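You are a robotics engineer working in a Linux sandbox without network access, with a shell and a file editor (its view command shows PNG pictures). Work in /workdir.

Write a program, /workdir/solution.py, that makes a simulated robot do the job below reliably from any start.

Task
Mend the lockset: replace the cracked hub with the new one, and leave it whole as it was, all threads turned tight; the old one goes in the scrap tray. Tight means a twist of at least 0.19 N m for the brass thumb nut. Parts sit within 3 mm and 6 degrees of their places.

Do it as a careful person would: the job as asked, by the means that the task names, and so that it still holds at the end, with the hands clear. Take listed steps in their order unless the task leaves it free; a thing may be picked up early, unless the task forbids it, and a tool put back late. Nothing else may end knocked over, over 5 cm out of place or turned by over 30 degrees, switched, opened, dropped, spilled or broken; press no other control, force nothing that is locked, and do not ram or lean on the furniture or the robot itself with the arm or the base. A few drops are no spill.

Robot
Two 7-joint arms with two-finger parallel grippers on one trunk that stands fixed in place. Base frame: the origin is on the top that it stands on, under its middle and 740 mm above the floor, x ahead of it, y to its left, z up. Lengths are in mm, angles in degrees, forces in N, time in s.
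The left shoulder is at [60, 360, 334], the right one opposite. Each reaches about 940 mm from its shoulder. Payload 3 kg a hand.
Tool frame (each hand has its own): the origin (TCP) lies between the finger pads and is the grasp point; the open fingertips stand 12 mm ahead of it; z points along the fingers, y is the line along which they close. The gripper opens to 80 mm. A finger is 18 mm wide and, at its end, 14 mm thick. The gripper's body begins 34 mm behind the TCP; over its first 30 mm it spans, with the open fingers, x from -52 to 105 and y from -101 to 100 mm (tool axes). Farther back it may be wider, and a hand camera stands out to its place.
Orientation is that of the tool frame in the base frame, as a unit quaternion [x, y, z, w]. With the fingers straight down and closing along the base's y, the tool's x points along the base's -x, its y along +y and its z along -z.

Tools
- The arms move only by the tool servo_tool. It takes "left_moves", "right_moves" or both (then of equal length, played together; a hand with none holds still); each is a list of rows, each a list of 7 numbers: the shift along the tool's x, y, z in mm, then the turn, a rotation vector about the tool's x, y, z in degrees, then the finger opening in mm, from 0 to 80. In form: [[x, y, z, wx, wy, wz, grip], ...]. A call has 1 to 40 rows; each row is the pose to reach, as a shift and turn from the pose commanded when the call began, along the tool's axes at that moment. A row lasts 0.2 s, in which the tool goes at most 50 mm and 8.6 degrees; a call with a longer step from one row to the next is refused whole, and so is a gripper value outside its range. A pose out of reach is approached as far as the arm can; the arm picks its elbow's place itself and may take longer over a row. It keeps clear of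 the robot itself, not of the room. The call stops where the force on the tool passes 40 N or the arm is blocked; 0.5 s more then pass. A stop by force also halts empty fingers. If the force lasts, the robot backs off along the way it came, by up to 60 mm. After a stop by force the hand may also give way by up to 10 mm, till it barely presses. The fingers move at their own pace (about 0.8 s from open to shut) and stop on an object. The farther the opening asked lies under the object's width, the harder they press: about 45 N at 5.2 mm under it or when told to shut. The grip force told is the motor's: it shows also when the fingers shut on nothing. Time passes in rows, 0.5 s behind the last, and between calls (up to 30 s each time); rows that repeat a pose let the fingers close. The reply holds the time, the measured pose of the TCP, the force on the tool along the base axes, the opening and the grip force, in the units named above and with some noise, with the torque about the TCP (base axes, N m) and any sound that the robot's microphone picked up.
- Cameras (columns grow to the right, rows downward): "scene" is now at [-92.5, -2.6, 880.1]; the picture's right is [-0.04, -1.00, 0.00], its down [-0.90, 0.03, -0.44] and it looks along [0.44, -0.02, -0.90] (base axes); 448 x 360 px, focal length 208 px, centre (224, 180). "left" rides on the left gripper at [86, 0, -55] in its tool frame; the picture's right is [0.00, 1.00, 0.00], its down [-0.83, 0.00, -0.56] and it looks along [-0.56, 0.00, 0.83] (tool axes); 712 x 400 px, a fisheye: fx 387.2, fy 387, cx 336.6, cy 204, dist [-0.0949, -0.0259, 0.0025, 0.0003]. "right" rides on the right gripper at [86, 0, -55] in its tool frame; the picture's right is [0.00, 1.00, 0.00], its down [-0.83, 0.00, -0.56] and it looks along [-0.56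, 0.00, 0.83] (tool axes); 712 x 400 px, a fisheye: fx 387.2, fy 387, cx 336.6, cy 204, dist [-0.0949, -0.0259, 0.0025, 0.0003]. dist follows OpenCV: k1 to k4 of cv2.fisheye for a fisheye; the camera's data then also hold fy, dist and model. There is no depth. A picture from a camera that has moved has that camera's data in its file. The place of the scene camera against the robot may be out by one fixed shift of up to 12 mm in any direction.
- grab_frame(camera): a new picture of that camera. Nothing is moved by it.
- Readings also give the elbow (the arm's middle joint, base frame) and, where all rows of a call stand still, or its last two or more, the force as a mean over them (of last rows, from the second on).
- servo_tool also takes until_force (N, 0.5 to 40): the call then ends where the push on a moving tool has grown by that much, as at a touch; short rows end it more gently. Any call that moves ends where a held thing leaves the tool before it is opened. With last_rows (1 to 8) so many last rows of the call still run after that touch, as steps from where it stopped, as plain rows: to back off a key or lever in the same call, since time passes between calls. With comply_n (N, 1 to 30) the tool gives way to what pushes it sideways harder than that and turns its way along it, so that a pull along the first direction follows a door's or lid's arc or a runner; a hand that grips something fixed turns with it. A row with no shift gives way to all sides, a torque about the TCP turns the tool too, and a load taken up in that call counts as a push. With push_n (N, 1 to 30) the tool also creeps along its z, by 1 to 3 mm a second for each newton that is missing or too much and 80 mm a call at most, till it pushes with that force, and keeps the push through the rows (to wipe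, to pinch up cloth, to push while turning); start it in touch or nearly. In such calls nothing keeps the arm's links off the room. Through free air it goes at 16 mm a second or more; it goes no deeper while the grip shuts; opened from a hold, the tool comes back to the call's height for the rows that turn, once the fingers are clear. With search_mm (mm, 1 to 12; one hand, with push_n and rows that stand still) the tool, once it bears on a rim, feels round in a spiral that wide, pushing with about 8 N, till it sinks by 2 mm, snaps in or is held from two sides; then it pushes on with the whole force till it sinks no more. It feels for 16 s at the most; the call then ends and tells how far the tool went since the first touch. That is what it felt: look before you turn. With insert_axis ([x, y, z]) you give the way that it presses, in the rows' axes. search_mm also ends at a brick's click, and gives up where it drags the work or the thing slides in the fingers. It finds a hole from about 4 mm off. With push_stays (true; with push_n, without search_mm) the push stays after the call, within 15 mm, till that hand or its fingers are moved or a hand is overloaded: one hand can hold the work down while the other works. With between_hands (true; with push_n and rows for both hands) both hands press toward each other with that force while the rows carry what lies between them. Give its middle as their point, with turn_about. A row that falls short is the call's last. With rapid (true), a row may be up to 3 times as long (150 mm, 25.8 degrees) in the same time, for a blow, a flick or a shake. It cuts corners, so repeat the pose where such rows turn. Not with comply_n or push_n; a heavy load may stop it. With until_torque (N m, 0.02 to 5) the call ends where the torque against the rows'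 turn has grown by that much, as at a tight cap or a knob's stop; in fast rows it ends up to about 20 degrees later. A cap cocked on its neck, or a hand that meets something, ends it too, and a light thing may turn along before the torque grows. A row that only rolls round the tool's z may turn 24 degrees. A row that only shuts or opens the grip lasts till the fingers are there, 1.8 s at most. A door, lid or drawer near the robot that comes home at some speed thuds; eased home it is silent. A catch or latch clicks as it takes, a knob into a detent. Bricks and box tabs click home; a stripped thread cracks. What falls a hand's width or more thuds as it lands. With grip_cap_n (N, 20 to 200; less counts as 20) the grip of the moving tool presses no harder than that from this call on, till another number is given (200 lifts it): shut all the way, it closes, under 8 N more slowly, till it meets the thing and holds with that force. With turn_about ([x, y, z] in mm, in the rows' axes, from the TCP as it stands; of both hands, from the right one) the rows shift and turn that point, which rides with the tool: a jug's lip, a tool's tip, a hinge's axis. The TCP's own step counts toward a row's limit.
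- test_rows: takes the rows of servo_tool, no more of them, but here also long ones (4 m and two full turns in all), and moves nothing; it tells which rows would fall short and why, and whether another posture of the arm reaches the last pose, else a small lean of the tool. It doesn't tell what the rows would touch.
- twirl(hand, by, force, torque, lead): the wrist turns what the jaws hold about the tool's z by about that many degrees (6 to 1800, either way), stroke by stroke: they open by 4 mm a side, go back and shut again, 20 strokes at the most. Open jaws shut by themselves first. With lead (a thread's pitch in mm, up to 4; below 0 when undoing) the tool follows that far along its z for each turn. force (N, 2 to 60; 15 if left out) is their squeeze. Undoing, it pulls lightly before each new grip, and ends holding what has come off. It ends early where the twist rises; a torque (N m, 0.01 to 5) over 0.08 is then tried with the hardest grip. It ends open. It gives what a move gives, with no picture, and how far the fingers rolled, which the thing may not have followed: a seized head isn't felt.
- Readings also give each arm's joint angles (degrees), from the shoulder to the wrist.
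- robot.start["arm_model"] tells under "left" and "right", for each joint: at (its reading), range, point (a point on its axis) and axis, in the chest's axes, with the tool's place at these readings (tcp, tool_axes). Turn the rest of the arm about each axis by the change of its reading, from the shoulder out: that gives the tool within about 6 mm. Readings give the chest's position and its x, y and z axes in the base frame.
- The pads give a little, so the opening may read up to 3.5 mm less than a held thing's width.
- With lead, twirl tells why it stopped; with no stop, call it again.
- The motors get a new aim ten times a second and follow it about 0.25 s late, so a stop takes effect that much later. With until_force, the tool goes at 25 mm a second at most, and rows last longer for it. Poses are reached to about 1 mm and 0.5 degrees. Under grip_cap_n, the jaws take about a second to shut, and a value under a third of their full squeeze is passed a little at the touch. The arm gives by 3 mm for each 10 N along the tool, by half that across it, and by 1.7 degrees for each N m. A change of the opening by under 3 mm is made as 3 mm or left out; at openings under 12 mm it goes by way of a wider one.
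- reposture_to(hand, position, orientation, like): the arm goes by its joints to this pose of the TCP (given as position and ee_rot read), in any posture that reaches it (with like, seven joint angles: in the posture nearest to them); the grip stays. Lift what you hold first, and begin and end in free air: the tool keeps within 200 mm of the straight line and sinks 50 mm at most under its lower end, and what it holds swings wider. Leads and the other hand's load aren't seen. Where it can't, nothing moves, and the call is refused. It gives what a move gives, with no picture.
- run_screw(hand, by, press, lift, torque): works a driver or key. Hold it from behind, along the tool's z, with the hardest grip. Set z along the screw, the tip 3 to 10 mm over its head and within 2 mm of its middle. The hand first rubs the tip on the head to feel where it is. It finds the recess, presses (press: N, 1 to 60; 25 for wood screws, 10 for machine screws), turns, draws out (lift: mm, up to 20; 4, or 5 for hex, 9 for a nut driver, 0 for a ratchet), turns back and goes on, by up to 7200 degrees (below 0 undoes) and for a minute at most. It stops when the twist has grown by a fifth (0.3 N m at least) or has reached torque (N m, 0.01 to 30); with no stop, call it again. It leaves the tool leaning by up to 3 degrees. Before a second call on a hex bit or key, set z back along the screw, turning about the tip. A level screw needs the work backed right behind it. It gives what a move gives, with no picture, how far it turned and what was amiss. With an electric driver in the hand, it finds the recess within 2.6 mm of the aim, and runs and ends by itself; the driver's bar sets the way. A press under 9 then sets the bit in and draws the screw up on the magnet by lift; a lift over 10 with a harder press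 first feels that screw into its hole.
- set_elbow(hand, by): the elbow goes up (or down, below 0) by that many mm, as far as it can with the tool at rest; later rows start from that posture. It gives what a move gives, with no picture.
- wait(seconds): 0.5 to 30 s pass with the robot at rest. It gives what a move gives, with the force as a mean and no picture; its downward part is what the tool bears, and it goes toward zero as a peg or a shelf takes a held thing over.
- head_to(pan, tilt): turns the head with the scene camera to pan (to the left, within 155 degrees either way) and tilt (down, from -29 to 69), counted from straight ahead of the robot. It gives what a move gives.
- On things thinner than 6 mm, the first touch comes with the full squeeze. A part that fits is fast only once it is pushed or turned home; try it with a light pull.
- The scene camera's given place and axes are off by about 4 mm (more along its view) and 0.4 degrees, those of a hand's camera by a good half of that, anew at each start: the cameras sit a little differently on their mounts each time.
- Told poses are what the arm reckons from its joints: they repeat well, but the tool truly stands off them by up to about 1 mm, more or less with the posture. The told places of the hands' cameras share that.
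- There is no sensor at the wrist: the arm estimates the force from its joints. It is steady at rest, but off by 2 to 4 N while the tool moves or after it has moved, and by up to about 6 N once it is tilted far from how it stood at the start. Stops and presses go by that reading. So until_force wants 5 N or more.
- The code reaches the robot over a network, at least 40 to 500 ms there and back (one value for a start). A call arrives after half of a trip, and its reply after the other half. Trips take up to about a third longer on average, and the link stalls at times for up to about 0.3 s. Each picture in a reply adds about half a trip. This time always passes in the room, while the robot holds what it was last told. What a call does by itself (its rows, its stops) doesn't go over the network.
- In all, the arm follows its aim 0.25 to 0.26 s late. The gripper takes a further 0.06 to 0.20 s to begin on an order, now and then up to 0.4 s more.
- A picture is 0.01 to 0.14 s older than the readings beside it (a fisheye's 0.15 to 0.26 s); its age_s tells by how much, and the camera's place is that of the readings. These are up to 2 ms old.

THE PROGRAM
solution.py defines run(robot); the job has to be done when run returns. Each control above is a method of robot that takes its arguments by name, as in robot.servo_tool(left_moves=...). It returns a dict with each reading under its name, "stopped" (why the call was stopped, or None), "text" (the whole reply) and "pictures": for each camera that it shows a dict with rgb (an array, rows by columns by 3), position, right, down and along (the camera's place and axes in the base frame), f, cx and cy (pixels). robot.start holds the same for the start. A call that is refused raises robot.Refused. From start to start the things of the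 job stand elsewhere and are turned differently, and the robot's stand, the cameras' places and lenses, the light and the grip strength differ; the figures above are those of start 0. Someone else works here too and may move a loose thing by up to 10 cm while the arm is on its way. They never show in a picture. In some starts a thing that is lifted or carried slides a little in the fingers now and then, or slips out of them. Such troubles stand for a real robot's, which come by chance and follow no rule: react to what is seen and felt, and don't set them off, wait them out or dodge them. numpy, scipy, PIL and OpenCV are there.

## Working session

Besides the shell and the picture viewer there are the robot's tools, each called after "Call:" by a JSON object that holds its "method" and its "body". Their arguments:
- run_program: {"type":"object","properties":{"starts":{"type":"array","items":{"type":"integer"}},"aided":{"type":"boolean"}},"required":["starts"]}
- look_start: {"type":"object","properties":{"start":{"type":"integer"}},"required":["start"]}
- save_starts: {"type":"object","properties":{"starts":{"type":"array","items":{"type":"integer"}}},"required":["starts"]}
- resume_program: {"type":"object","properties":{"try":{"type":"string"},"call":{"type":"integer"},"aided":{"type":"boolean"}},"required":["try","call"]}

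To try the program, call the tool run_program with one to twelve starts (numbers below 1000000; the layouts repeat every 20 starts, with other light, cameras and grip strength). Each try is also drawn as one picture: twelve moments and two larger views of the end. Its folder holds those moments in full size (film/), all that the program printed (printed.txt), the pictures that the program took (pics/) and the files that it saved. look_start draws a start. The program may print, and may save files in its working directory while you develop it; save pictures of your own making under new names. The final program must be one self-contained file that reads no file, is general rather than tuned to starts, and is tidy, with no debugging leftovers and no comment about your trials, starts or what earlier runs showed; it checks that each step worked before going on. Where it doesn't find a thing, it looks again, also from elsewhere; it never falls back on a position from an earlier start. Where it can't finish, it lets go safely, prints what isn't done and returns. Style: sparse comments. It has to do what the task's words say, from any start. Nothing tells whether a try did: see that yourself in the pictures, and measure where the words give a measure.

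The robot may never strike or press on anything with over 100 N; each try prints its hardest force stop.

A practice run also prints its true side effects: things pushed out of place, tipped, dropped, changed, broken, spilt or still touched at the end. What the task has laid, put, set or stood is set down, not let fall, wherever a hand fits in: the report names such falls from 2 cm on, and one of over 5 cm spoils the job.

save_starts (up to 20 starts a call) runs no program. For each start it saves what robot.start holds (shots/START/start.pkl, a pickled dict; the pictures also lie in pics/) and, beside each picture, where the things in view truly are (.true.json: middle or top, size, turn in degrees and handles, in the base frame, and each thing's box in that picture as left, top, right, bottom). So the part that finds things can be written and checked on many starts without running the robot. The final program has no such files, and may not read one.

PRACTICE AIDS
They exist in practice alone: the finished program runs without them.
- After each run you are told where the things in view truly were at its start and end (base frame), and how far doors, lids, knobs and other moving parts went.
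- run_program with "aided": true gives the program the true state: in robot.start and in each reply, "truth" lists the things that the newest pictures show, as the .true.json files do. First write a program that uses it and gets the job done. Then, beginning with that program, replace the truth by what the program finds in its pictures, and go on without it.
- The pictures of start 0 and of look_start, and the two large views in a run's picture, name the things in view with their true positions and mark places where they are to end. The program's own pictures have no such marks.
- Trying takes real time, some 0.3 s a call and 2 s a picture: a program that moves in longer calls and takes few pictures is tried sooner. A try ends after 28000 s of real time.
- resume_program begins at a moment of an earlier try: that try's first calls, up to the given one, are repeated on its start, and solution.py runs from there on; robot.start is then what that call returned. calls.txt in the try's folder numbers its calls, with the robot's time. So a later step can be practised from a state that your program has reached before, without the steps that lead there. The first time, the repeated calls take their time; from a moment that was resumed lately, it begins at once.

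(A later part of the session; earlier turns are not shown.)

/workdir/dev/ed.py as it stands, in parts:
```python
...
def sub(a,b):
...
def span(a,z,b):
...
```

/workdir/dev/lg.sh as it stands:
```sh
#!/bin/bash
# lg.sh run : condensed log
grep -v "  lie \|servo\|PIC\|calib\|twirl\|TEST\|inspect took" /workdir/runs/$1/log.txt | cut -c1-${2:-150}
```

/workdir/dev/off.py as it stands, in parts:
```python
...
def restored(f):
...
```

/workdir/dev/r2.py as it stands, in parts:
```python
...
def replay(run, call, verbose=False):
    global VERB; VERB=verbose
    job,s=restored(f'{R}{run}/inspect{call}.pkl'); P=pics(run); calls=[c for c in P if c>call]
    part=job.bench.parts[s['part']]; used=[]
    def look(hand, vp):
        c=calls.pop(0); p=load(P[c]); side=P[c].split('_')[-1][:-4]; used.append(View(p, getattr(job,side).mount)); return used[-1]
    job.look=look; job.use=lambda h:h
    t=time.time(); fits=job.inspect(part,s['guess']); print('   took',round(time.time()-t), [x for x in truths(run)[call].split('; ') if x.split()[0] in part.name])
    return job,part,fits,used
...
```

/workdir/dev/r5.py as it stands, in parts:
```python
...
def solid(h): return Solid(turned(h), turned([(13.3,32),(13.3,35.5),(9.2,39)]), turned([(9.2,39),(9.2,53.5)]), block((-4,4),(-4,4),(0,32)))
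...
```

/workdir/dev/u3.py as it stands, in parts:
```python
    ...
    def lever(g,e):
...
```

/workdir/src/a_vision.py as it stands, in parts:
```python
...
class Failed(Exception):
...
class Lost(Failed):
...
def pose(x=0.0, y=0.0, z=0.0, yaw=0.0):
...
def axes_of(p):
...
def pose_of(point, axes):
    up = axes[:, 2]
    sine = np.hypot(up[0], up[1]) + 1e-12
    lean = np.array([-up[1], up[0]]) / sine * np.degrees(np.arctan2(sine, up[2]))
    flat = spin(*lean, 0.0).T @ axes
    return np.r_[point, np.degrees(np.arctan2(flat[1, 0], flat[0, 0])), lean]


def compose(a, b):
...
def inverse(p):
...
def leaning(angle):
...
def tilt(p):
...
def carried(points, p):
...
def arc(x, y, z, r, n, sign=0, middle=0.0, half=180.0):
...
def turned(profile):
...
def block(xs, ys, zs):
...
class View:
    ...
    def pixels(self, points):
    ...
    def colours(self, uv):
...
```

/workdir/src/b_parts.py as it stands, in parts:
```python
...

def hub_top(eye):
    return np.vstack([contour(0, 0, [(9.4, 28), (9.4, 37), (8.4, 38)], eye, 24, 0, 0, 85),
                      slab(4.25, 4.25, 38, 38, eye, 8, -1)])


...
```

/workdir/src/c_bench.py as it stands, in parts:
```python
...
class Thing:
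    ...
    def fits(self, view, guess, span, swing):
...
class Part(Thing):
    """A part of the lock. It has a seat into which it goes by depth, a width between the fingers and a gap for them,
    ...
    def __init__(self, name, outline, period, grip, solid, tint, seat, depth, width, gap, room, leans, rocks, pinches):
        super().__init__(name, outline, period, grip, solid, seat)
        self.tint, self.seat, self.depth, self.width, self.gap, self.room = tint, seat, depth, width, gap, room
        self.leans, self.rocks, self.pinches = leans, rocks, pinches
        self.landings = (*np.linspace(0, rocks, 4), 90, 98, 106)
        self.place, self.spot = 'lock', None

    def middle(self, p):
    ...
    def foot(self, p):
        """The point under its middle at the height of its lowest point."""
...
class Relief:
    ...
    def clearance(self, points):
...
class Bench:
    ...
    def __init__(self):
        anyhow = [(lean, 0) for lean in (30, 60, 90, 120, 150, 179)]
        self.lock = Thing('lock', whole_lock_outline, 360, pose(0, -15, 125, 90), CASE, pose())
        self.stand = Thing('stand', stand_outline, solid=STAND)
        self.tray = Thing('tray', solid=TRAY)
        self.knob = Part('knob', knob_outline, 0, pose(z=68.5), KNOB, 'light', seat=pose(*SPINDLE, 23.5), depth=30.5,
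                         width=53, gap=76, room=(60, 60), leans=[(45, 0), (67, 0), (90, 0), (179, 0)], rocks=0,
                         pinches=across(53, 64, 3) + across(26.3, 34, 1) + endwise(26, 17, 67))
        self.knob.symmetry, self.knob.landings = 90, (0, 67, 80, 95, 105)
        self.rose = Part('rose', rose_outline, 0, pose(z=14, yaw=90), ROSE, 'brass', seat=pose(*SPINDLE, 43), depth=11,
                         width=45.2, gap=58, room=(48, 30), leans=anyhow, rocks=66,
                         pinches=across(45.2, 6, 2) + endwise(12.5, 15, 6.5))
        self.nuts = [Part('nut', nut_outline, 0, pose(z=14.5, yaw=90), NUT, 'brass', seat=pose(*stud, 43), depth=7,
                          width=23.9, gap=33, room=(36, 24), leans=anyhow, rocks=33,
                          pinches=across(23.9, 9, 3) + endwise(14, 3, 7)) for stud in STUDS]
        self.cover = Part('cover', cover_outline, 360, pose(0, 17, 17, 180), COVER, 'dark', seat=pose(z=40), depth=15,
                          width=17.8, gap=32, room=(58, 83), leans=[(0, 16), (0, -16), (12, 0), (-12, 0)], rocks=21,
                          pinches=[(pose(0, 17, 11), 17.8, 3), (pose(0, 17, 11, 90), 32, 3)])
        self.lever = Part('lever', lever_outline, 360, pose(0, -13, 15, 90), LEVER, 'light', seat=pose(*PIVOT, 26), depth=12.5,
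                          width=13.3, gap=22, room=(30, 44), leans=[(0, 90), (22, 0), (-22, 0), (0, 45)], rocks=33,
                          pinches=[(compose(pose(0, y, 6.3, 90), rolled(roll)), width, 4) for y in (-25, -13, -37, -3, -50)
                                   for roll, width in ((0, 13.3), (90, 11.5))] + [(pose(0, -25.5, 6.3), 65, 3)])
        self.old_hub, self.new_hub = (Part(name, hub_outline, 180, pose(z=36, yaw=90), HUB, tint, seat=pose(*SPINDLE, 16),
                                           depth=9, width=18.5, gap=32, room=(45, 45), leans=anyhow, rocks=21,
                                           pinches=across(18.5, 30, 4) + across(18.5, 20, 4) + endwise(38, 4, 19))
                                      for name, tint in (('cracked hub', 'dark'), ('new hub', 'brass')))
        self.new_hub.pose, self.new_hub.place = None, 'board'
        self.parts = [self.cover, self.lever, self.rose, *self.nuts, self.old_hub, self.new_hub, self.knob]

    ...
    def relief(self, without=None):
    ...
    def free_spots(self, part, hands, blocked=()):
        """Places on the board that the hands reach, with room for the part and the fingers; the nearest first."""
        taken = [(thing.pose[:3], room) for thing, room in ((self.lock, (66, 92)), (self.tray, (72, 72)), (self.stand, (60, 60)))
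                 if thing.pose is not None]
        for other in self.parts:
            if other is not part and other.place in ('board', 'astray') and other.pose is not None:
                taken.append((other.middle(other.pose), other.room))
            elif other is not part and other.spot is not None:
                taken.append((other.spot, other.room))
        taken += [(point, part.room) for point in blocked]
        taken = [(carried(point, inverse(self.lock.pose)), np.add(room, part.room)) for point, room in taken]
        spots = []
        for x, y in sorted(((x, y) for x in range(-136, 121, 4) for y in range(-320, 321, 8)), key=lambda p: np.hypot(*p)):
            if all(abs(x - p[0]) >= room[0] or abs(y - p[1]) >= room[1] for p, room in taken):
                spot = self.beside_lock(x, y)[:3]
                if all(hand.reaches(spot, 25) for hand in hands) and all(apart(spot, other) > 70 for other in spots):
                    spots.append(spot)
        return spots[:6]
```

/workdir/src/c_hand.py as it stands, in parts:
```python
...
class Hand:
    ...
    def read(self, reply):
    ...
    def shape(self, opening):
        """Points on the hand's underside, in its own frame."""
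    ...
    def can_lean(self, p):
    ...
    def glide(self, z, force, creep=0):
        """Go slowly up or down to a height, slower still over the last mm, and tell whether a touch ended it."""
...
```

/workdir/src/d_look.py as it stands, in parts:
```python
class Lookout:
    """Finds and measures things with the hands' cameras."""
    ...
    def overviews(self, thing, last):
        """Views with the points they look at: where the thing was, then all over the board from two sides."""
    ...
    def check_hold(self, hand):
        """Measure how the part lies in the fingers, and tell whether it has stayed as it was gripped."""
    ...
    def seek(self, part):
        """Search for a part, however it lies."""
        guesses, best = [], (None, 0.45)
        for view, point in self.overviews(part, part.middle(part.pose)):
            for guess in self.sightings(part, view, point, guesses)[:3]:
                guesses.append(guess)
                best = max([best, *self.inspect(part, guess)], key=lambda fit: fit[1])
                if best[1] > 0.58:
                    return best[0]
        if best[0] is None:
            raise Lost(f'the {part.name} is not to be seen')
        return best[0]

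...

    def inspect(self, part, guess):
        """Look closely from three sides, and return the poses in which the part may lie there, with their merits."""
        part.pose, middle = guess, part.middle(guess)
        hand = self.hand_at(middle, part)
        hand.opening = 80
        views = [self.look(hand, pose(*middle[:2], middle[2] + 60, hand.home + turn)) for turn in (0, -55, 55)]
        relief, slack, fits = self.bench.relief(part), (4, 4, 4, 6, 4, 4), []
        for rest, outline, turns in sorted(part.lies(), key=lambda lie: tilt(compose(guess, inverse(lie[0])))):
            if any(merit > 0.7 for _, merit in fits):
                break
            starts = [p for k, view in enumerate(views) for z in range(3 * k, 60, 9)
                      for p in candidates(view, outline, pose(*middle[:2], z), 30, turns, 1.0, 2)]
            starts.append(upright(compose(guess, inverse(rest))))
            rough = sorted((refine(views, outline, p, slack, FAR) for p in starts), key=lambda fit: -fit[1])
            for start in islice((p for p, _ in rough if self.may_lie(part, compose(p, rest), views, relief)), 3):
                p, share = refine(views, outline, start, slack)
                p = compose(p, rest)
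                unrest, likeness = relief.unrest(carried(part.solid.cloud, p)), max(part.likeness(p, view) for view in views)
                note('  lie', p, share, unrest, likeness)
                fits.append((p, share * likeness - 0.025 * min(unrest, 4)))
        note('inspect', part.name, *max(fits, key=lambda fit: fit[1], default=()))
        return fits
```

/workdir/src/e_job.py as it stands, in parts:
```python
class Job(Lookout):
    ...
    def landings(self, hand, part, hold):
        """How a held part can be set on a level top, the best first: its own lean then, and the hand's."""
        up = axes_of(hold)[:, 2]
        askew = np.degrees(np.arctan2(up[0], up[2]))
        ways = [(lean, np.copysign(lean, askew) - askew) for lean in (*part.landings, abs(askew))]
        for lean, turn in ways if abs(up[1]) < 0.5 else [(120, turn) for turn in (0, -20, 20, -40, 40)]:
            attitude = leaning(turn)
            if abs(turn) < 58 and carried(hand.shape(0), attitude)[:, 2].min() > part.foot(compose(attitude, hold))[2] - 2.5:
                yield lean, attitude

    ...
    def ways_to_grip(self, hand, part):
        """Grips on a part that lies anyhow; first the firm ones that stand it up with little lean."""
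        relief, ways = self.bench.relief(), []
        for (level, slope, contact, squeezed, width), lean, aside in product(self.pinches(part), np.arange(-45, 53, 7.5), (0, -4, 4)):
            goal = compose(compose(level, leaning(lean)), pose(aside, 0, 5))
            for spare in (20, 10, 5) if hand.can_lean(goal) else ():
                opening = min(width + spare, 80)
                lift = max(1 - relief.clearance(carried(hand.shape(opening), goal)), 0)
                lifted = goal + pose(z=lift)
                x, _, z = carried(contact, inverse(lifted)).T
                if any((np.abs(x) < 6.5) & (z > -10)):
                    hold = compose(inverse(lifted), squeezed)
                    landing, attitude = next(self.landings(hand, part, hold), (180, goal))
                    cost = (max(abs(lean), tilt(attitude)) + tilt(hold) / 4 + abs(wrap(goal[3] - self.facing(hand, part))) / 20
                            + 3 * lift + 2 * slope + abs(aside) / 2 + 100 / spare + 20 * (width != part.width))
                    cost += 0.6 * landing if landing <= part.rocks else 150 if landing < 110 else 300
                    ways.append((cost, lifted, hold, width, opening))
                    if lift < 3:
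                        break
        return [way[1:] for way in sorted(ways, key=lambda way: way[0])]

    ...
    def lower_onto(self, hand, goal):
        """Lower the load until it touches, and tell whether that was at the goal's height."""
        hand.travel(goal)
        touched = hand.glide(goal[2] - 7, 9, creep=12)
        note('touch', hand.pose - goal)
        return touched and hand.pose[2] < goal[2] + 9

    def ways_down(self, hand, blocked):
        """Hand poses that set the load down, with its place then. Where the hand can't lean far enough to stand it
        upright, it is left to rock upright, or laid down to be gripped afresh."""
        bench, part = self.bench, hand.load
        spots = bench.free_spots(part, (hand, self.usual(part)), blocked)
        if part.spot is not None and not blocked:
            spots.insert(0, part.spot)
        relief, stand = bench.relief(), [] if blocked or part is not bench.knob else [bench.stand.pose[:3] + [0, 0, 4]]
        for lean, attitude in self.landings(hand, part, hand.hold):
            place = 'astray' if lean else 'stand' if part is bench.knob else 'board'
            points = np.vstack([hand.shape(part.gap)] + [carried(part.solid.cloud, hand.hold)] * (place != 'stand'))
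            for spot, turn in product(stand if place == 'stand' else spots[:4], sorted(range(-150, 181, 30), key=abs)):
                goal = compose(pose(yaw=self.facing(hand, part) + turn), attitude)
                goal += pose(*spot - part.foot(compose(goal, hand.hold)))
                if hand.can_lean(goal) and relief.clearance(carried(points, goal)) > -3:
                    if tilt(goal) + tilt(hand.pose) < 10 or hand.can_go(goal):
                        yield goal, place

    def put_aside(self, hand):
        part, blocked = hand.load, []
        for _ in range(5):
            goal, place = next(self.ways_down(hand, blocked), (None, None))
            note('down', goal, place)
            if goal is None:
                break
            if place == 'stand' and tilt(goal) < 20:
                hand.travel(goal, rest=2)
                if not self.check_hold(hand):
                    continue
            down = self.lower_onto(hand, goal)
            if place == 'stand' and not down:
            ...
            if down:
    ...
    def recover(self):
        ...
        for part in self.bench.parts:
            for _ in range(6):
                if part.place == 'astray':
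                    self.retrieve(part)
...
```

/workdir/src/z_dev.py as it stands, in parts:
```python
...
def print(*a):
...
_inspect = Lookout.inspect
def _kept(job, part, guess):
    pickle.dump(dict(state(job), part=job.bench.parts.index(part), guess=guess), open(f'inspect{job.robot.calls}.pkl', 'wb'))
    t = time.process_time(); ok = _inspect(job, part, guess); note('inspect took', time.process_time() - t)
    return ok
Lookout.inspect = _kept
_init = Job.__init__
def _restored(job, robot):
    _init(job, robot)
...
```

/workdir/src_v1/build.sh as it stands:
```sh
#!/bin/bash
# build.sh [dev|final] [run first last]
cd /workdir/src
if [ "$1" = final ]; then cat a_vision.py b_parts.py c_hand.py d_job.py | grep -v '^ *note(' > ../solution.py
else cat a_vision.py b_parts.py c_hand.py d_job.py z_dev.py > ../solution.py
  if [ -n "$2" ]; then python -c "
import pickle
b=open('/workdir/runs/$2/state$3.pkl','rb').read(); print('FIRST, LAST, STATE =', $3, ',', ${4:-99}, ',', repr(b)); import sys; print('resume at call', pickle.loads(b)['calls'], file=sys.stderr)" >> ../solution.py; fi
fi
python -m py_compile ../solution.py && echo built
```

```bash
cd /workdir; python - <<'E'
exec(open('/workdir/dev/ed.py').read())
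sub('''def hub_top(eye):''','''def lever_way_up(p, views, last):
    """Upside down the lever differs only in the shading of the countersink under its eye, which is hidden on its side."""
    up, down = sorted((p, compose(p, pose(z=12.5) + leaning(179.5))), key=tilt)
    if tilt(up) > 35:
        return min((up, down), key=lambda q: tilt(compose(inverse(last), q)))
    shifts = block(*[np.arange(-1.5, 1.6, 0.25)] * 2, (0,))[:, None]
    inner, outer = (np.vstack([view.colours(view.pixels(carried(arc(0, 0, 12.5, r, 24)[:, :3] + shifts, up))).mean(2) + 1
                               for view in views]) for r in (4.2, 5.6))
    return up if ((inner / outer - 1) ** 2).mean(1).min() < 0.09 ** 2 else down


def hub_top(eye):''')
sub('''        guesses, best = [], (None, 0.45)
        for view, point in self.overviews(part, part.middle(part.pose)):''','''        last, guesses, best = part.pose, [], (None, 0.45)
        for view, point in self.overviews(part, part.middle(last)):''')
sub("*self.inspect(part, guess)]","*self.inspect(part, guess, last)]")
sub("def inspect(self, part, guess):","def inspect(self, part, guess, last):")
sub('''                fits.append((p, share * likeness''','''                p = lever_way_up(p, views, last) if part is self.bench.lever else p
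                fits.append((p, share * likeness''')
sub("def _kept(job, part, guess):","def _kept(job, part, guess, last):")
sub("_inspect(job, part, guess);","_inspect(job, part, guess, last);")
sub("for _ in range(6):\n                if part.place","for _ in range(8):\n                if part.place")
sub('''        ways = [(lean, np.copysign(lean, askew) - askew) for lean in (*part.landings, abs(askew))]
''','''        on_end = part.period == 360 and abs(axes_of(hold)[1, 1]) < 0.7
        leans = [lean for lean in part.landings if lean <= part.rocks or not on_end] + [abs(askew)]
        ways = [(lean, np.copysign(lean, askew) - askew) for lean in leans]
''')
sub("touched = hand.glide(goal[2] - 7, 9, creep=12)","touched = hand.glide(goal[2] - 14, 9, creep=19)")
sub('''        if not self.check_hold(hand):
            raise Failed(f'the {part.name} has slid in the fingers')
''','''        # A part that looks slid is gripped afresh; if it then looks slid again, it is tried as it was gripped.
        held = hand.hold
        if not self.check_hold(hand):
            part.regripped = not part.regripped
            if part.regripped:
                raise Failed(f'the {part.name} has slid in the fingers')
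            hand.hold = held
''')
sub("self.place, self.spot = 'lock', None","self.place, self.spot, self.regripped = 'lock', None, False")
E
sed -i "s/fits=job.inspect(part,s\['guess'\])/fits=job.inspect(part,s['guess'],part.pose)/" dev/r2.py; ls runs/021_start18/inspect*; grep -n "^\[42[3-6]\]" runs/021_start18/log.txt | cut -c1-100; src/build.sh dev 021_start18/inspect424:10:10
```

```text
runs/021_start18/inspect384.pkl
runs/021_start18/inspect403.pkl
runs/021_start18/inspect424.pkl
83:[423] 1266s r servo 7  [470.9  51.1 239.3  89.7  -0.2  -0.1] j [16, 14, 30, 118, -9, 51, -39] F [
84:[424] PIC right hub [374, 86, 35] 89 0; lever [470, 121, 18] -91 180; cover [251, 120, 21] -90 0;
90:[425] 1272s r servo 6  [469.9 120.7  85.2  90.2   0.3   0. ] j [27, 37, 24, 108, -22, 39, -26] F 
91:[426] PIC right hub [374, 86, 35] 89 0; lever [470, 121, 18] -91 180; cover [251, 120, 21] -90 0;
built021_start18/inspect424 resume at call 424
```

Call:
{"method": "resume_program", "body": {"try": "021_start18", "call": 424, "aided": true}}

```text
start 18: the program ran to its end; ended at 2004 s after 394 calls; force stops 0; side effects: none; picture: runs/023_start18/film.png
truly, at the start (base frame, mm): new hub middle [338.0, -62.0, 31.0], turned 71.0 degrees; lock cover middle [375.0, 120.0, 49.0], turned -90.0 degrees; knob rose middle [375.0, 88.0, 49.0], turned -90.0 degrees; porcelain door knob middle [375.0, 88.0, 64.0], turned -90.0 degrees; brass thumb nut middle [339.0, 181.0, 50.0], turned -90.0 degrees; brass thumb nut middle [411.0, 59.0, 50.0], turned -90.0 degrees; scrap tray top [458.0, -92.0, 16.0], turned -142.0 degrees; lock leaflet middle [658.0, 112.0, 133.0], turned -91.0 degrees; lock case middle [375.0, 128.0, 34.0], turned -90.0 degrees;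 lock work board middle [375.0, 120.0, 24.0], turned -90.0 degrees; scrap tray middle [458.0, -92.0, 23.0], turned -142.0 degrees; filler spreader middle [881.0, -407.0, 169.0], turned 95.0 degrees; paint brush middle [1002.0, -82.0, 167.0], turned 170.0 degrees
truly, at the end (base frame, mm): new hub middle [374.0, 86.0, 35.0], turned 89.0 degrees; latch lever middle [471.0, 122.0, 18.0], turned -91.0 degrees; lock cover middle [251.0, 120.0, 21.0], turned -90.0 degrees; knob rose middle [374.0, 246.0, 18.0], turned 55.0 degrees; porcelain door knob middle [473.0, 419.0, 57.0], turned -88.0 degrees; brass thumb nut middle [477.0, 191.0, 19.0], turned -72.0 degrees; brass thumb nut middle [495.0, 12.0, 19.0], turned 14.0 degrees; cracked hub middle [460.0, -92.0, 35.0], turned -89.0 degrees; scrap tray top [458.0, -93.0, 16.0], turned -142.0 degrees; drop cloth middle [478.0, -440.0, 25.0], its own corners [[558.0, -537.0, 7.0], [511.0, -443.0, 1.0], [560.0, -362.0, 40.0], [396.0, -436.0, 3.0]], 16% lying open; small spray bottle trigger middle [890.0, 669.0, 340.0], turned to -0.0 degrees (shut 0.0, open 20.0); filler spreader middle [881.0, -407.0, 169.0], turned 95.0 degrees
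truly, parts that move: small spray bottle trigger turns from 0 (shut) to 20 (open) degrees: -0 at the start, -0 to -0 on the way, -0 at the end
Trying again: the fingers did not get at the lever.
Trying again: the fingers did not get at the lever.
Trying again: the fingers did not get at the lever.
Trying again: the fingers did not get at the lever.
Trying again: the fingers did not get at the lever.
Trying again: the fingers did not get at the lever.
Trying again: the fingers did not get at the lever.
Stopped: the fingers did not get at the lever. Not done: fit the lever, fit the cover, put a nut on, tighten i
```

```bash
cd /workdir; r=$(ls runs | tail -1); dev/lg.sh $r | grep -v "sighting\|repos" | sed 's/  */ /g' | cut -c1-130 | head -40; grep -o "lever \[[0-9, -]*\] [-0-9]* [0-9]*" runs/$r/log.txt | uniq | tr '\n' ';'
```

```text
=== STEP 10 fit ['lever'] after call 424
 * inspect lever [ 469.95 145.96 23.75 -171.7 178.45 12.09] 0.8
 * fetch right [469.48 95.85 25. 89.46 0. 0. ] 13.3 23.3
 * down [469.92 94.52 26.29 89.34 0. 0. ] astray
 * touch [ 0.48 0.48 -0.99 -0.24 0.16 -0. ]
 * inspect lever [470.57 145.93 23.55 139.53 167.14 -63.05] 0.8
 * fetch right [469.76 95.81 25. 89.13 0. 0. ] 13.3 23.3
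 * down [469.92 94.27 26.29 89.34 0. 0. ] astray
 * touch [ 1.48 1.23 -1.09 -0.07 -0.08 0.24]
 * inspect lever [470.77 145.43 23.39 128.19 160.39 -78.15] 0.79
 * fetch right [470.57 95.29 25. 89.85 0. 0. ] 13.3 33.3
Trying again: the fingers did not get at the lever.
 * inspect lever [470.53 145.32 23.51 173.44 178.66 -10.47] 0.79
 * fetch right [470.43 108.21 25. 89.86 0. 0. ] 13.3 33.3
 * down [470.07 107.45 25.92 89.34 0. 0. ] astray
 * touch [ 0.13 0.95 -1.32 0.09 0.32 -0. ]
 * inspect lever [469.77 145.14 23.59 115.58 150.64 -95.27] 0.73
 * fetch right [469.5 95. 25. 89.79 0. 0. ] 13.3 23.3
 * down [469.93 94.98 26.09 89.34 0. 0. ] astray
 * touch [ 0.37 0.92 -0.89 0.33 -0. -0.32]
 * inspect lever [ 469.76 145.74 23.54 -119.65 154.14 89.66] 0.79
 * fetch right [469.86 95.6 25. 90.03 0. 0. ] 13.3 23.3
 * down [469.93 94.98 25.63 89.34 0. 0. ] astray
 * touch [ 0.37 1.32 -1.13 0.01 -0.08 -0.08]
 * inspect lever [470.47 146.43 23.32 143.14 169.46 -57.08] 0.82
 * fetch right [470.1 96.32 25. 89.62 0. 0. ] 13.3 33.3
Trying again: the fingers did not get at the lever.
 * inspect lever [ 470.33 146.52 23.43 -126.83 160.22 79.53] 0.78
 * fetch right [470.14 109.41 25. 89.63 0. 0. ] 13.3 23.3
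 * down [470.07 107.85 25.69 89.34 0. 0. ] astray
 * touch [ 0.33 1.05 -1.19 0.01 0.16 -0.16]
 * inspect lever [ 470.11 146.36 23.35 -142.1 169.45 57.15] 0.81
 * fetch right [469.6 96.25 25. 89.38 0. 0. ] 13.3 23.3
 * down [469.92 94.43 26.38 89.34 0. 0. ] astray
 * touch [ 0.18 1.07 -1.28 -0.15 0.16 -0. ]
 * inspect lever [469.72 144.85 23.64 -91.07 128.11 124.67] 0.8
 * fetch right [469.38 94.76 25. 89.52 0. 0. ] 13.3 23.3
 * down [469.92 94.21 26.26 89.34 0. 0. ] astray
 * touch [ 0.68 0.59 -1.16 0.25 0.16 -0.16]
 * inspect lever [ 470.39 146.22 23.42 -167.56 177.95 18.99] 0.83
lever [470, 121, 18] -91 180;lever [471, 121, 18] -91 180;lever [470, 120, 18] -91 180;lever [470, 121, 18] -90 180;lever [471, 122, 18] -91 180;lever [470, 122, 18] -91 180;lever [470, 120, 18] -91 180;lever [471, 121, 18] -91 180;lever [470, 120, 18] -91 180;lever [470, 121, 18] -91 180;lever [470, 121, 18] -90 180;lever [470, 121, 18] -91 180;lever [471, 122, 18] -91 180;
```

```bash
cd /workdir; dev/seg.sh 023_start18 "Trying" 1 7 1 lever all; dev/seg.sh 023_start18 "Trying" 2 6 1 lever all
```

```text
 * fetch right [470.57 95.29 25. 89.85 0. 0. ] 13.3 33.3
[474] 1362s r servo 7 [470.3 95.4 84.7 89.8 -0.2 -0.1] F [-0.7, -2.4, -2.3] w 32.8 0.1
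[475] 1362s r servo 1 [471. 96. 45.8 90. 0.4 0.2] F [-2.3, 0.0, -1.4] w 32.8 0.0
[476] 1363s r servo 1 [470.8 94.5 41.7 89.5 -0.2 -0.2] F [-1.4, -0.3, 0.6] w 32.8 0.2
[477] 1365s r servo 4 {'until_force': 10} [470.5 95.1 31.9 89.5 -0.2 -0.1] F [-2.8, -1.5, 1.3] w 32.8 0.0 stopped in row 4 (right hand): the force on 
Trying again: the fingers did not get at the lever.
[478] 1366s r servo 3 [470.3 95.2 85.7 89.5 -0.2 -0.2] F [0.7, -0.6, -1.3] w 32.8 0.0
 * fetch right [470.1 96.32 25. 89.62 0. 0. ] 13.3 33.3
[548] 1499s r servo 7 [470.3 96.1 84.8 89.5 0.2 0.1] F [-1.2, -0.9, -0.9] w 33.6 0.0
[549] 1500s r servo 1 [470.1 96.3 45.6 89.8 -0.3 0.2] F [0.1, -0.4, -1.9] w 33.6 0.0
[550] 1500s r servo 1 [469.6 96.3 41.8 89.8 0.2 -0. ] F [-0.5, 0.2, -1.7] w 33.6 0.1
[551] 1502s r servo 4 {'until_force': 10} [470.2 96.5 32.4 89.8 0.1 0.2] F [-2.6, -1.6, -0.2] w 33.6 0.1 stopped in row 4 (right hand): the force on t
Trying again: the fingers did not get at the lever.
[552] 1503s r servo 3 [469.1 96. 84.8 89.8 0.2 -0. ] F [-0.9, 1.0, -2.0] w 33.6 0.0
```

```bash
cd /workdir; python - <<'E'
exec(open('/workdir/dev/ed.py').read())
sub('''            for spare in (20, 10, 5) if hand.can_lean(goal) else ():
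                opening = min(width + spare, 80)
                lift = max(1 - relief.clearance(carried(hand.shape(opening), goal)), 0)
''','''            for spare, margin in ((16, 5), (10, 3), (5, 0)) if hand.can_lean(goal) else ():
                opening = min(width + spare, 80)
                fingers = np.vstack([hand.shape(opening), hand.shape(opening + margin)])
                lift = max(1 - relief.clearance(carried(fingers, goal)), 0)
''')
sub("else 150 if landing < 110 else 300","else 150 + landing / 3 if landing <= max(part.landings) else 300")
sub("[(120, turn) for turn in","[(180, turn) for turn in")
sub('''        self.old_hub, self.new_hub = (Part(''','''        self.lever.landings += (114, 122)
        self.old_hub, self.new_hub = (Part(''')
sub('''_init = Job.__init__
''','''_seek = Lookout.seek
def _capped(job, part):
    job.seeks = getattr(job, 'seeks', []) + [job.k]
    if job.seeks.count(job.k) > SEEKS: raise Lost('DEV CAP')
    return _seek(job, part)
Lookout.seek = _capped
SEEKS = 7
_init = Job.__init__
''')
E
cat > dev/o2.py <<'E'
exec(open('/workdir/dev/off.py').read())
job,s=restored(R+'021_start18/inspect424.pkl'); b=job.bench; hand=job.right; job.right.can_go=lambda g:True
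def note(*a): pass
def trial(part,p,label):
    part.place='astray'; out=[]
    for k in range(4):
        part.pose=p; part.place='astray'; ways=job.ways_to_grip(hand,part)
        if not ways: out.append('nogrip'); break
        goal,hold,w,o=ways[0]; hand.load,hand.hold=part,hold; part.place='hand'; hand.pose=goal
        d=next(job.ways_down(hand,[]),None)
        if d is None: out.append('nodown'); break
        p=compose(d[0],hold); t=tilt(p); out.append((w,round(tilt(goal)),round(tilt(d[0])),round(t)))
        if t<=part.rocks+1: break
        if abs(t-90)<36:
            ax=p[4:]/t; p=np.r_[p[:4],ax*90]
        p[2]+=12-part.foot(p)[2]
    hand.load=None; print(label,out,flush=True)
for yaw in (0,45,90,135,200):
  for at in ((470,146),(300,-20)):
    trial(b.lever,compose(pose(*at,12,yaw),pose(z=12.5)+leaning(179.5)),(yaw,at))
E
python dev/o2.py
```

```text
(0, (470, 146)) [(13.3, 7, 4, 11)]
(0, (300, -20)) [(13.3, 7, 4, 11)]
(45, (470, 146)) [(13.3, 7, 4, 11)]
(45, (300, -20)) [(13.3, 7, 4, 11)]
(90, (470, 146)) [(13.3, 7, 4, 11)]
(90, (300, -20)) [(13.3, 7, 4, 11)]
(135, (470, 146)) [(13.3, 0, 11, 11)]
(135, (300, -20)) [(13.3, 0, 11, 11)]
(200, (470, 146)) [(13.3, 0, 11, 11)]
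(200, (300, -20)) [(13.3, 0, 11, 11)]
```

```bash
cd /workdir; python - <<'E'
exec(open('/workdir/dev/ed.py').read())
sub('''    up = axes[:, 2]
    sine = np.hypot(up[0], up[1]) + 1e-12
''','''    up = axes[:, 2] + [1e-9, 0, 0]
    sine = np.hypot(up[0], up[1])
''')
sub("leaning(179.5))), key=tilt)","leaning(180))), key=tilt)")
E
python dev/o2.py
```

```text
(0, (470, 146)) [(65, 30, 29, 122), (65, 30, 27, 33)]
(0, (300, -20)) [(65, 30, 27, 122), (65, 30, 27, 33)]
(45, (470, 146)) [(65, 30, 29, 122), (65, 30, 27, 33)]
(45, (300, -20)) [(65, 30, 27, 122), (65, 30, 27, 33)]
(90, (470, 146)) [(13.3, 0, 0, 180), (65, 30, 28, 122), (65, 30, 27, 33)]
(90, (300, -20)) [(65, 30, 28, 122), (65, 8, 49, 33)]
(135, (470, 146)) [(65, 30, 28, 122), (65, 30, 27, 33)]
(135, (300, -20)) [(13.3, 0, 0, 180), (65, 30, 28, 122), (65, 30, 27, 33)]
(200, (470, 146)) [(65, 30, 28, 122), (65, 30, 27, 33)]
(200, (300, -20)) [(65, 30, 28, 122), (11.5, 0, 0, 90), (65, 0, 0, 90), (65, 0, 0, 90)]
```

```bash
cd /workdir; python - <<'E'
exec(open('/workdir/dev/ed.py').read())
sub("        return spots[:6]\n","        return spots\n")
span("        relief, stand = bench.relief(), [] if blocked","                goal = compose(pose(yaw=self.facing",'''        relief, elbow_room = bench.relief(), turned([(30, 5), (55, 10), (80, 25), (110, 40), (150, 110)])
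        spots = {'board': spots, 'astray': sorted(spots, key=lambda spot: -relief.clearance(elbow_room + spot)),
                 'stand': [] if blocked or part is not bench.knob else [bench.stand.pose[:3] + [0, 0, 4]]}
        for lean, attitude in self.landings(hand, part, hand.hold):
            place = 'astray' if lean else 'stand' if part is bench.knob else 'board'
            points = np.vstack([hand.shape(part.gap)] + [carried(part.solid.cloud, hand.hold)] * (place != 'stand'))
            for spot, turn in product(spots[place][:4], sorted(range(-150, 181, 30), key=abs)):
''')
E
sed -n '/def ways_down/,/def put_aside/p' src/e_job.py; python dev/o2.py
```

```text
    def ways_down(self, hand, blocked):
        """Hand poses that set the load down, with its place then. Where the hand can't lean far enough to stand it
        upright, it is left to rock upright, or laid down to be gripped afresh."""
        bench, part = self.bench, hand.load
        spots = bench.free_spots(part, (hand, self.usual(part)), blocked)
        if part.spot is not None and not blocked:
            spots.insert(0, part.spot)
        relief, elbow_room = bench.relief(), turned([(30, 5), (55, 10), (80, 25), (110, 40), (150, 110)])
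        spots = {'board': spots, 'astray': sorted(spots, key=lambda spot: -relief.clearance(elbow_room + spot)),
                 'stand': [] if blocked or part is not bench.knob else [bench.stand.pose[:3] + [0, 0, 4]]}
        for lean, attitude in self.landings(hand, part, hand.hold):
            place = 'astray' if lean else 'stand' if part is bench.knob else 'board'
            points = np.vstack([hand.shape(part.gap)] + [carried(part.solid.cloud, hand.hold)] * (place != 'stand'))
            for spot, turn in product(spots[place][:4], sorted(range(-150, 181, 30), key=abs)):
                goal = compose(pose(yaw=self.facing(hand, part) + turn), attitude)
                goal += pose(*spot - part.foot(compose(goal, hand.hold)))
                if hand.can_lean(goal) and relief.clearance(carried(points, goal)) > -3:
                    if tilt(goal) + tilt(hand.pose) < 10 or hand.can_go(goal):
                        yield goal, place

    def put_aside(self, hand):
(0, (470, 146)) [(65, 30, 29, 122), (65, 30, 27, 33)]
(0, (300, -20)) [(65, 30, 27, 122), (65, 30, 27, 33)]
(45, (470, 146)) [(65, 30, 29, 122), (65, 30, 27, 33)]
(45, (300, -20)) [(65, 30, 27, 122), (65, 30, 27, 33)]
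(90, (470, 146)) [(13.3, 0, 0, 180), (65, 30, 28, 122), (65, 30, 27, 33)]
(90, (300, -20)) [(65, 30, 29, 122), (65, 30, 27, 33)]
(135, (470, 146)) [(65, 30, 28, 122), (65, 30, 27, 33)]
(135, (300, -20)) [(13.3, 0, 0, 180), (65, 30, 28, 122), (65, 30, 27, 33)]
(200, (470, 146)) [(65, 30, 28, 122), (65, 30, 27, 33)]
(200, (300, -20)) [(65, 30, 28, 122), (65, 30, 27, 33)]
```

```bash
cd /workdir; src/build.sh dev 021_start18/inspect424:10:10
```

```text
built
021_start18/inspect424 resume at call 424
```

Call:
{"method": "resume_program", "body": {"try": "021_start18", "call": 424, "aided": true}}

```text
start 18: the program ran to its end; ended at 1462 s after 84 calls; force stops 0; side effects: none; picture: runs/024_start18/film.png
truly, at the start (base frame, mm): new hub middle [338.0, -62.0, 31.0], turned 71.0 degrees; lock cover middle [375.0, 120.0, 49.0], turned -90.0 degrees; knob rose middle [375.0, 88.0, 49.0], turned -90.0 degrees; porcelain door knob middle [375.0, 88.0, 64.0], turned -90.0 degrees; brass thumb nut middle [339.0, 181.0, 50.0], turned -90.0 degrees; brass thumb nut middle [411.0, 59.0, 50.0], turned -90.0 degrees; scrap tray top [458.0, -92.0, 16.0], turned -142.0 degrees; lock leaflet middle [658.0, 112.0, 133.0], turned -91.0 degrees; lock case middle [375.0, 128.0, 34.0], turned -90.0 degrees; lock work board middle [375.0, 120.0, 24.0], turned -90.0 degrees; scrap tray middle [458.0, -92.0, 23.0], turned -142.0 degrees; filler spreader middle [881.0, -407.0, 169.0], turned 95.0 degrees; paint brush middle [1002.0, -82.0, 167.0], turned 170.0 degrees
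truly, at the end (base frame, mm): new hub middle [374.0, 86.0, 35.0], turned 89.0 degrees; latch lever middle [355.0, 110.0, 32.0], turned -91.0 degrees; lock cover middle [251.0, 120.0, 21.0], turned -90.0 degrees; knob rose middle [374.0, 246.0, 18.0], turned 55.0 degrees; porcelain door knob middle [473.0, 419.0, 57.0], turned -88.0 degrees; brass thumb nut middle [477.0, 191.0, 19.0], turned -72.0 degrees; brass thumb nut middle [495.0, 12.0, 19.0], turned 14.0 degrees; cracked hub middle [460.0, -92.0, 35.0], turned -89.0 degrees; scrap tray top [458.0, -93.0, 16.0], turned -142.0 degrees; drop cloth middle [478.0, -440.0, 25.0], its own corners [[558.0, -537.0, 7.0], [511.0, -443.0, 1.0], [560.0, -362.0, 40.0], [396.0, -436.0, 3.0]], 16% lying open; small spray bottle trigger middle [890.0, 669.0, 340.0], turned to -0.0 degrees (shut 0.0, open 20.0); filler spreader middle [881.0, -407.0, 169.0], turned 95.0 degrees
truly, parts that move: small spray bottle trigger turns from 0 (shut) to 20 (open) degrees: -0 at the start, -0 to -0 on the way, -0 at the end
solution.py:553: RuntimeWarning: divide by zero encountered in divide
  z = p[2] - (normals[:, :2] @ (points - p[:2]).T + hull.equations[:, 3:]) / normals[:, 2:]
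The lock is mended.
```

```bash
cd /workdir; r=$(ls runs | tail -1); dev/lg.sh $r | grep -v "sighting\|repos" | sed 's/  */ /g' | cut -c1-130 | head -30; grep -o "lever \[[0-9, -]*\] [-0-9]* [0-9]*" runs/$r/log.txt | uniq | tr '\n' ';'
```

```text
=== STEP 10 fit ['lever'] after call 424
 * inspect lever [470.13 145.93 23.55 124.58 157.53 -83.95] 0.75
 * fetch right [470.71 120.29 27.96 179.32 -0.36 -30. ] 65 75
 * down [307.8 -82.03 25.58 89.34 27.31 -0.31] astray
 * touch [ 1. -0.37 4.22 0.24 0.43 0.13]
 * inspect lever [407.22 54.49 33.71 178.51 1.51 91.32] 0.48
 * inspect lever [333.9 -85.03 17.35 -89.31 -85.92 0.42] 0.6
 * fetch right [308.44 -78.79 28. 89.79 -37.5 0.14] 65 80
 * down [307.8 -82.12 24.38 89.34 26.42 -0.3 ] astray
 * touch [ 1.1 -0.68 3.62 -0.18 -0.44 -0.21]
 * inspect lever [332.01 -74.42 10.65 -89.93 5.19 1.42] 0.84
 * measure lock [374.2 118.1 0. -0.71 0. 0. ] [ 0.14 -0.09 0. -0.06 0. 0. ] 0.84
 * measure lever [331.33 -75.81 12. -90.06 0. 0. ] [-0.63 -1.34 0. -0.07 0. 0. ] 0.75
 * hold lever [ 0.17 0.29 0. -0.17 0. 0. ] 0.64 [-2.13 0.53 0.67 -0.34 0. 1.98] 0.84
 * insert lever [ 0.83 0.56 -0. 0.06 -0.08 -0.24]
 * insert lever [ 0.83 0.56 -0. 0.06 -0.08 -0.24]
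 * insert lever [ 0.83 0.56 -0. 0.06 -0.08 -0.24]
 * measure lever [355.12 134.25 26. -0.89 0. 0. ] [ 0.22 0.41 0. -0.18 0. 0. ] 0.89
The lock is mended.
lever [470, 121, 18] -91 180;lever [309, -79, 19] 179 90;lever [307, -75, 18] 180 0;lever [355, 110, 81] -91 1;lever [355, 110, 32] -91 0;
```

```bash
cd /workdir; ls; wc -l src/*.py; cat src/build.sh; cat dev/ed.py
```

```text
__pycache__
dev
dump.py
pics
runs
shots
solution.py
src
src_v1
src_v2
src_v3
start0
v
  339 src/a_vision.py
  131 src/b_parts.py
  183 src/c_bench.py
  185 src/c_hand.py
  245 src/d_look.py
  358 src/e_job.py
    3 src/x_cfg.py
   24 src/x_drop.py
   14 src/x_palm.py
   77 src/z_dev.py
 1559 total
#!/bin/bash
# build.sh final | dev [RUN/pklname:FIRST:LAST ...] ; EXTRA="x_drop.py x_cfg.py" adds the drop harness
cd /workdir/src
ALL="a_vision.py b_parts.py c_bench.py c_hand.py d_look.py e_job.py"
if [ "$1" = final ]; then cat $ALL | grep -v '^ *note(' > ../solution.py
else cat $ALL z_dev.py $EXTRA > ../solution.py; shift
  if [ -n "$1" ]; then python - "$@" >> ../solution.py <<'P'
import pickle,sys
out=[]
for a in sys.argv[1:]:
    f,first,last=a.split(':'); b=open(f'/workdir/runs/{f}.pkl','rb').read(); out.append((int(first),int(last),b))
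    print(f,'resume at call', pickle.loads(b)['calls'], file=sys.stderr)
print('\nSTATES =',repr(out))
P
  fi
fi
python -m py_compile ../solution.py && echo built
import glob
FILES=[f'/workdir/src/{f}.py' for f in 'a_vision b_parts c_bench c_hand d_look e_job z_dev x_drop'.split()]
def sub(a,b):
    hits=[f for f in FILES if a in open(f).read()]
    if len(hits)!=1 or open(hits[0]).read().count(a)!=1: print('!!! NO UNIQUE MATCH',hits,repr(a[:70])); return
    s=open(hits[0]).read(); open(hits[0],'w').write(s.replace(a,b))
def span(a,z,b):
    hits=[f for f in FILES if a in open(f).read()]
    if len(hits)!=1: print('!!! NO UNIQUE MATCH',hits,repr(a[:70])); return
    s=open(hits[0]).read(); i=s.index(a); j=s.index(z,i); open(hits[0],'w').write(s[:i]+b+s[j:])
```

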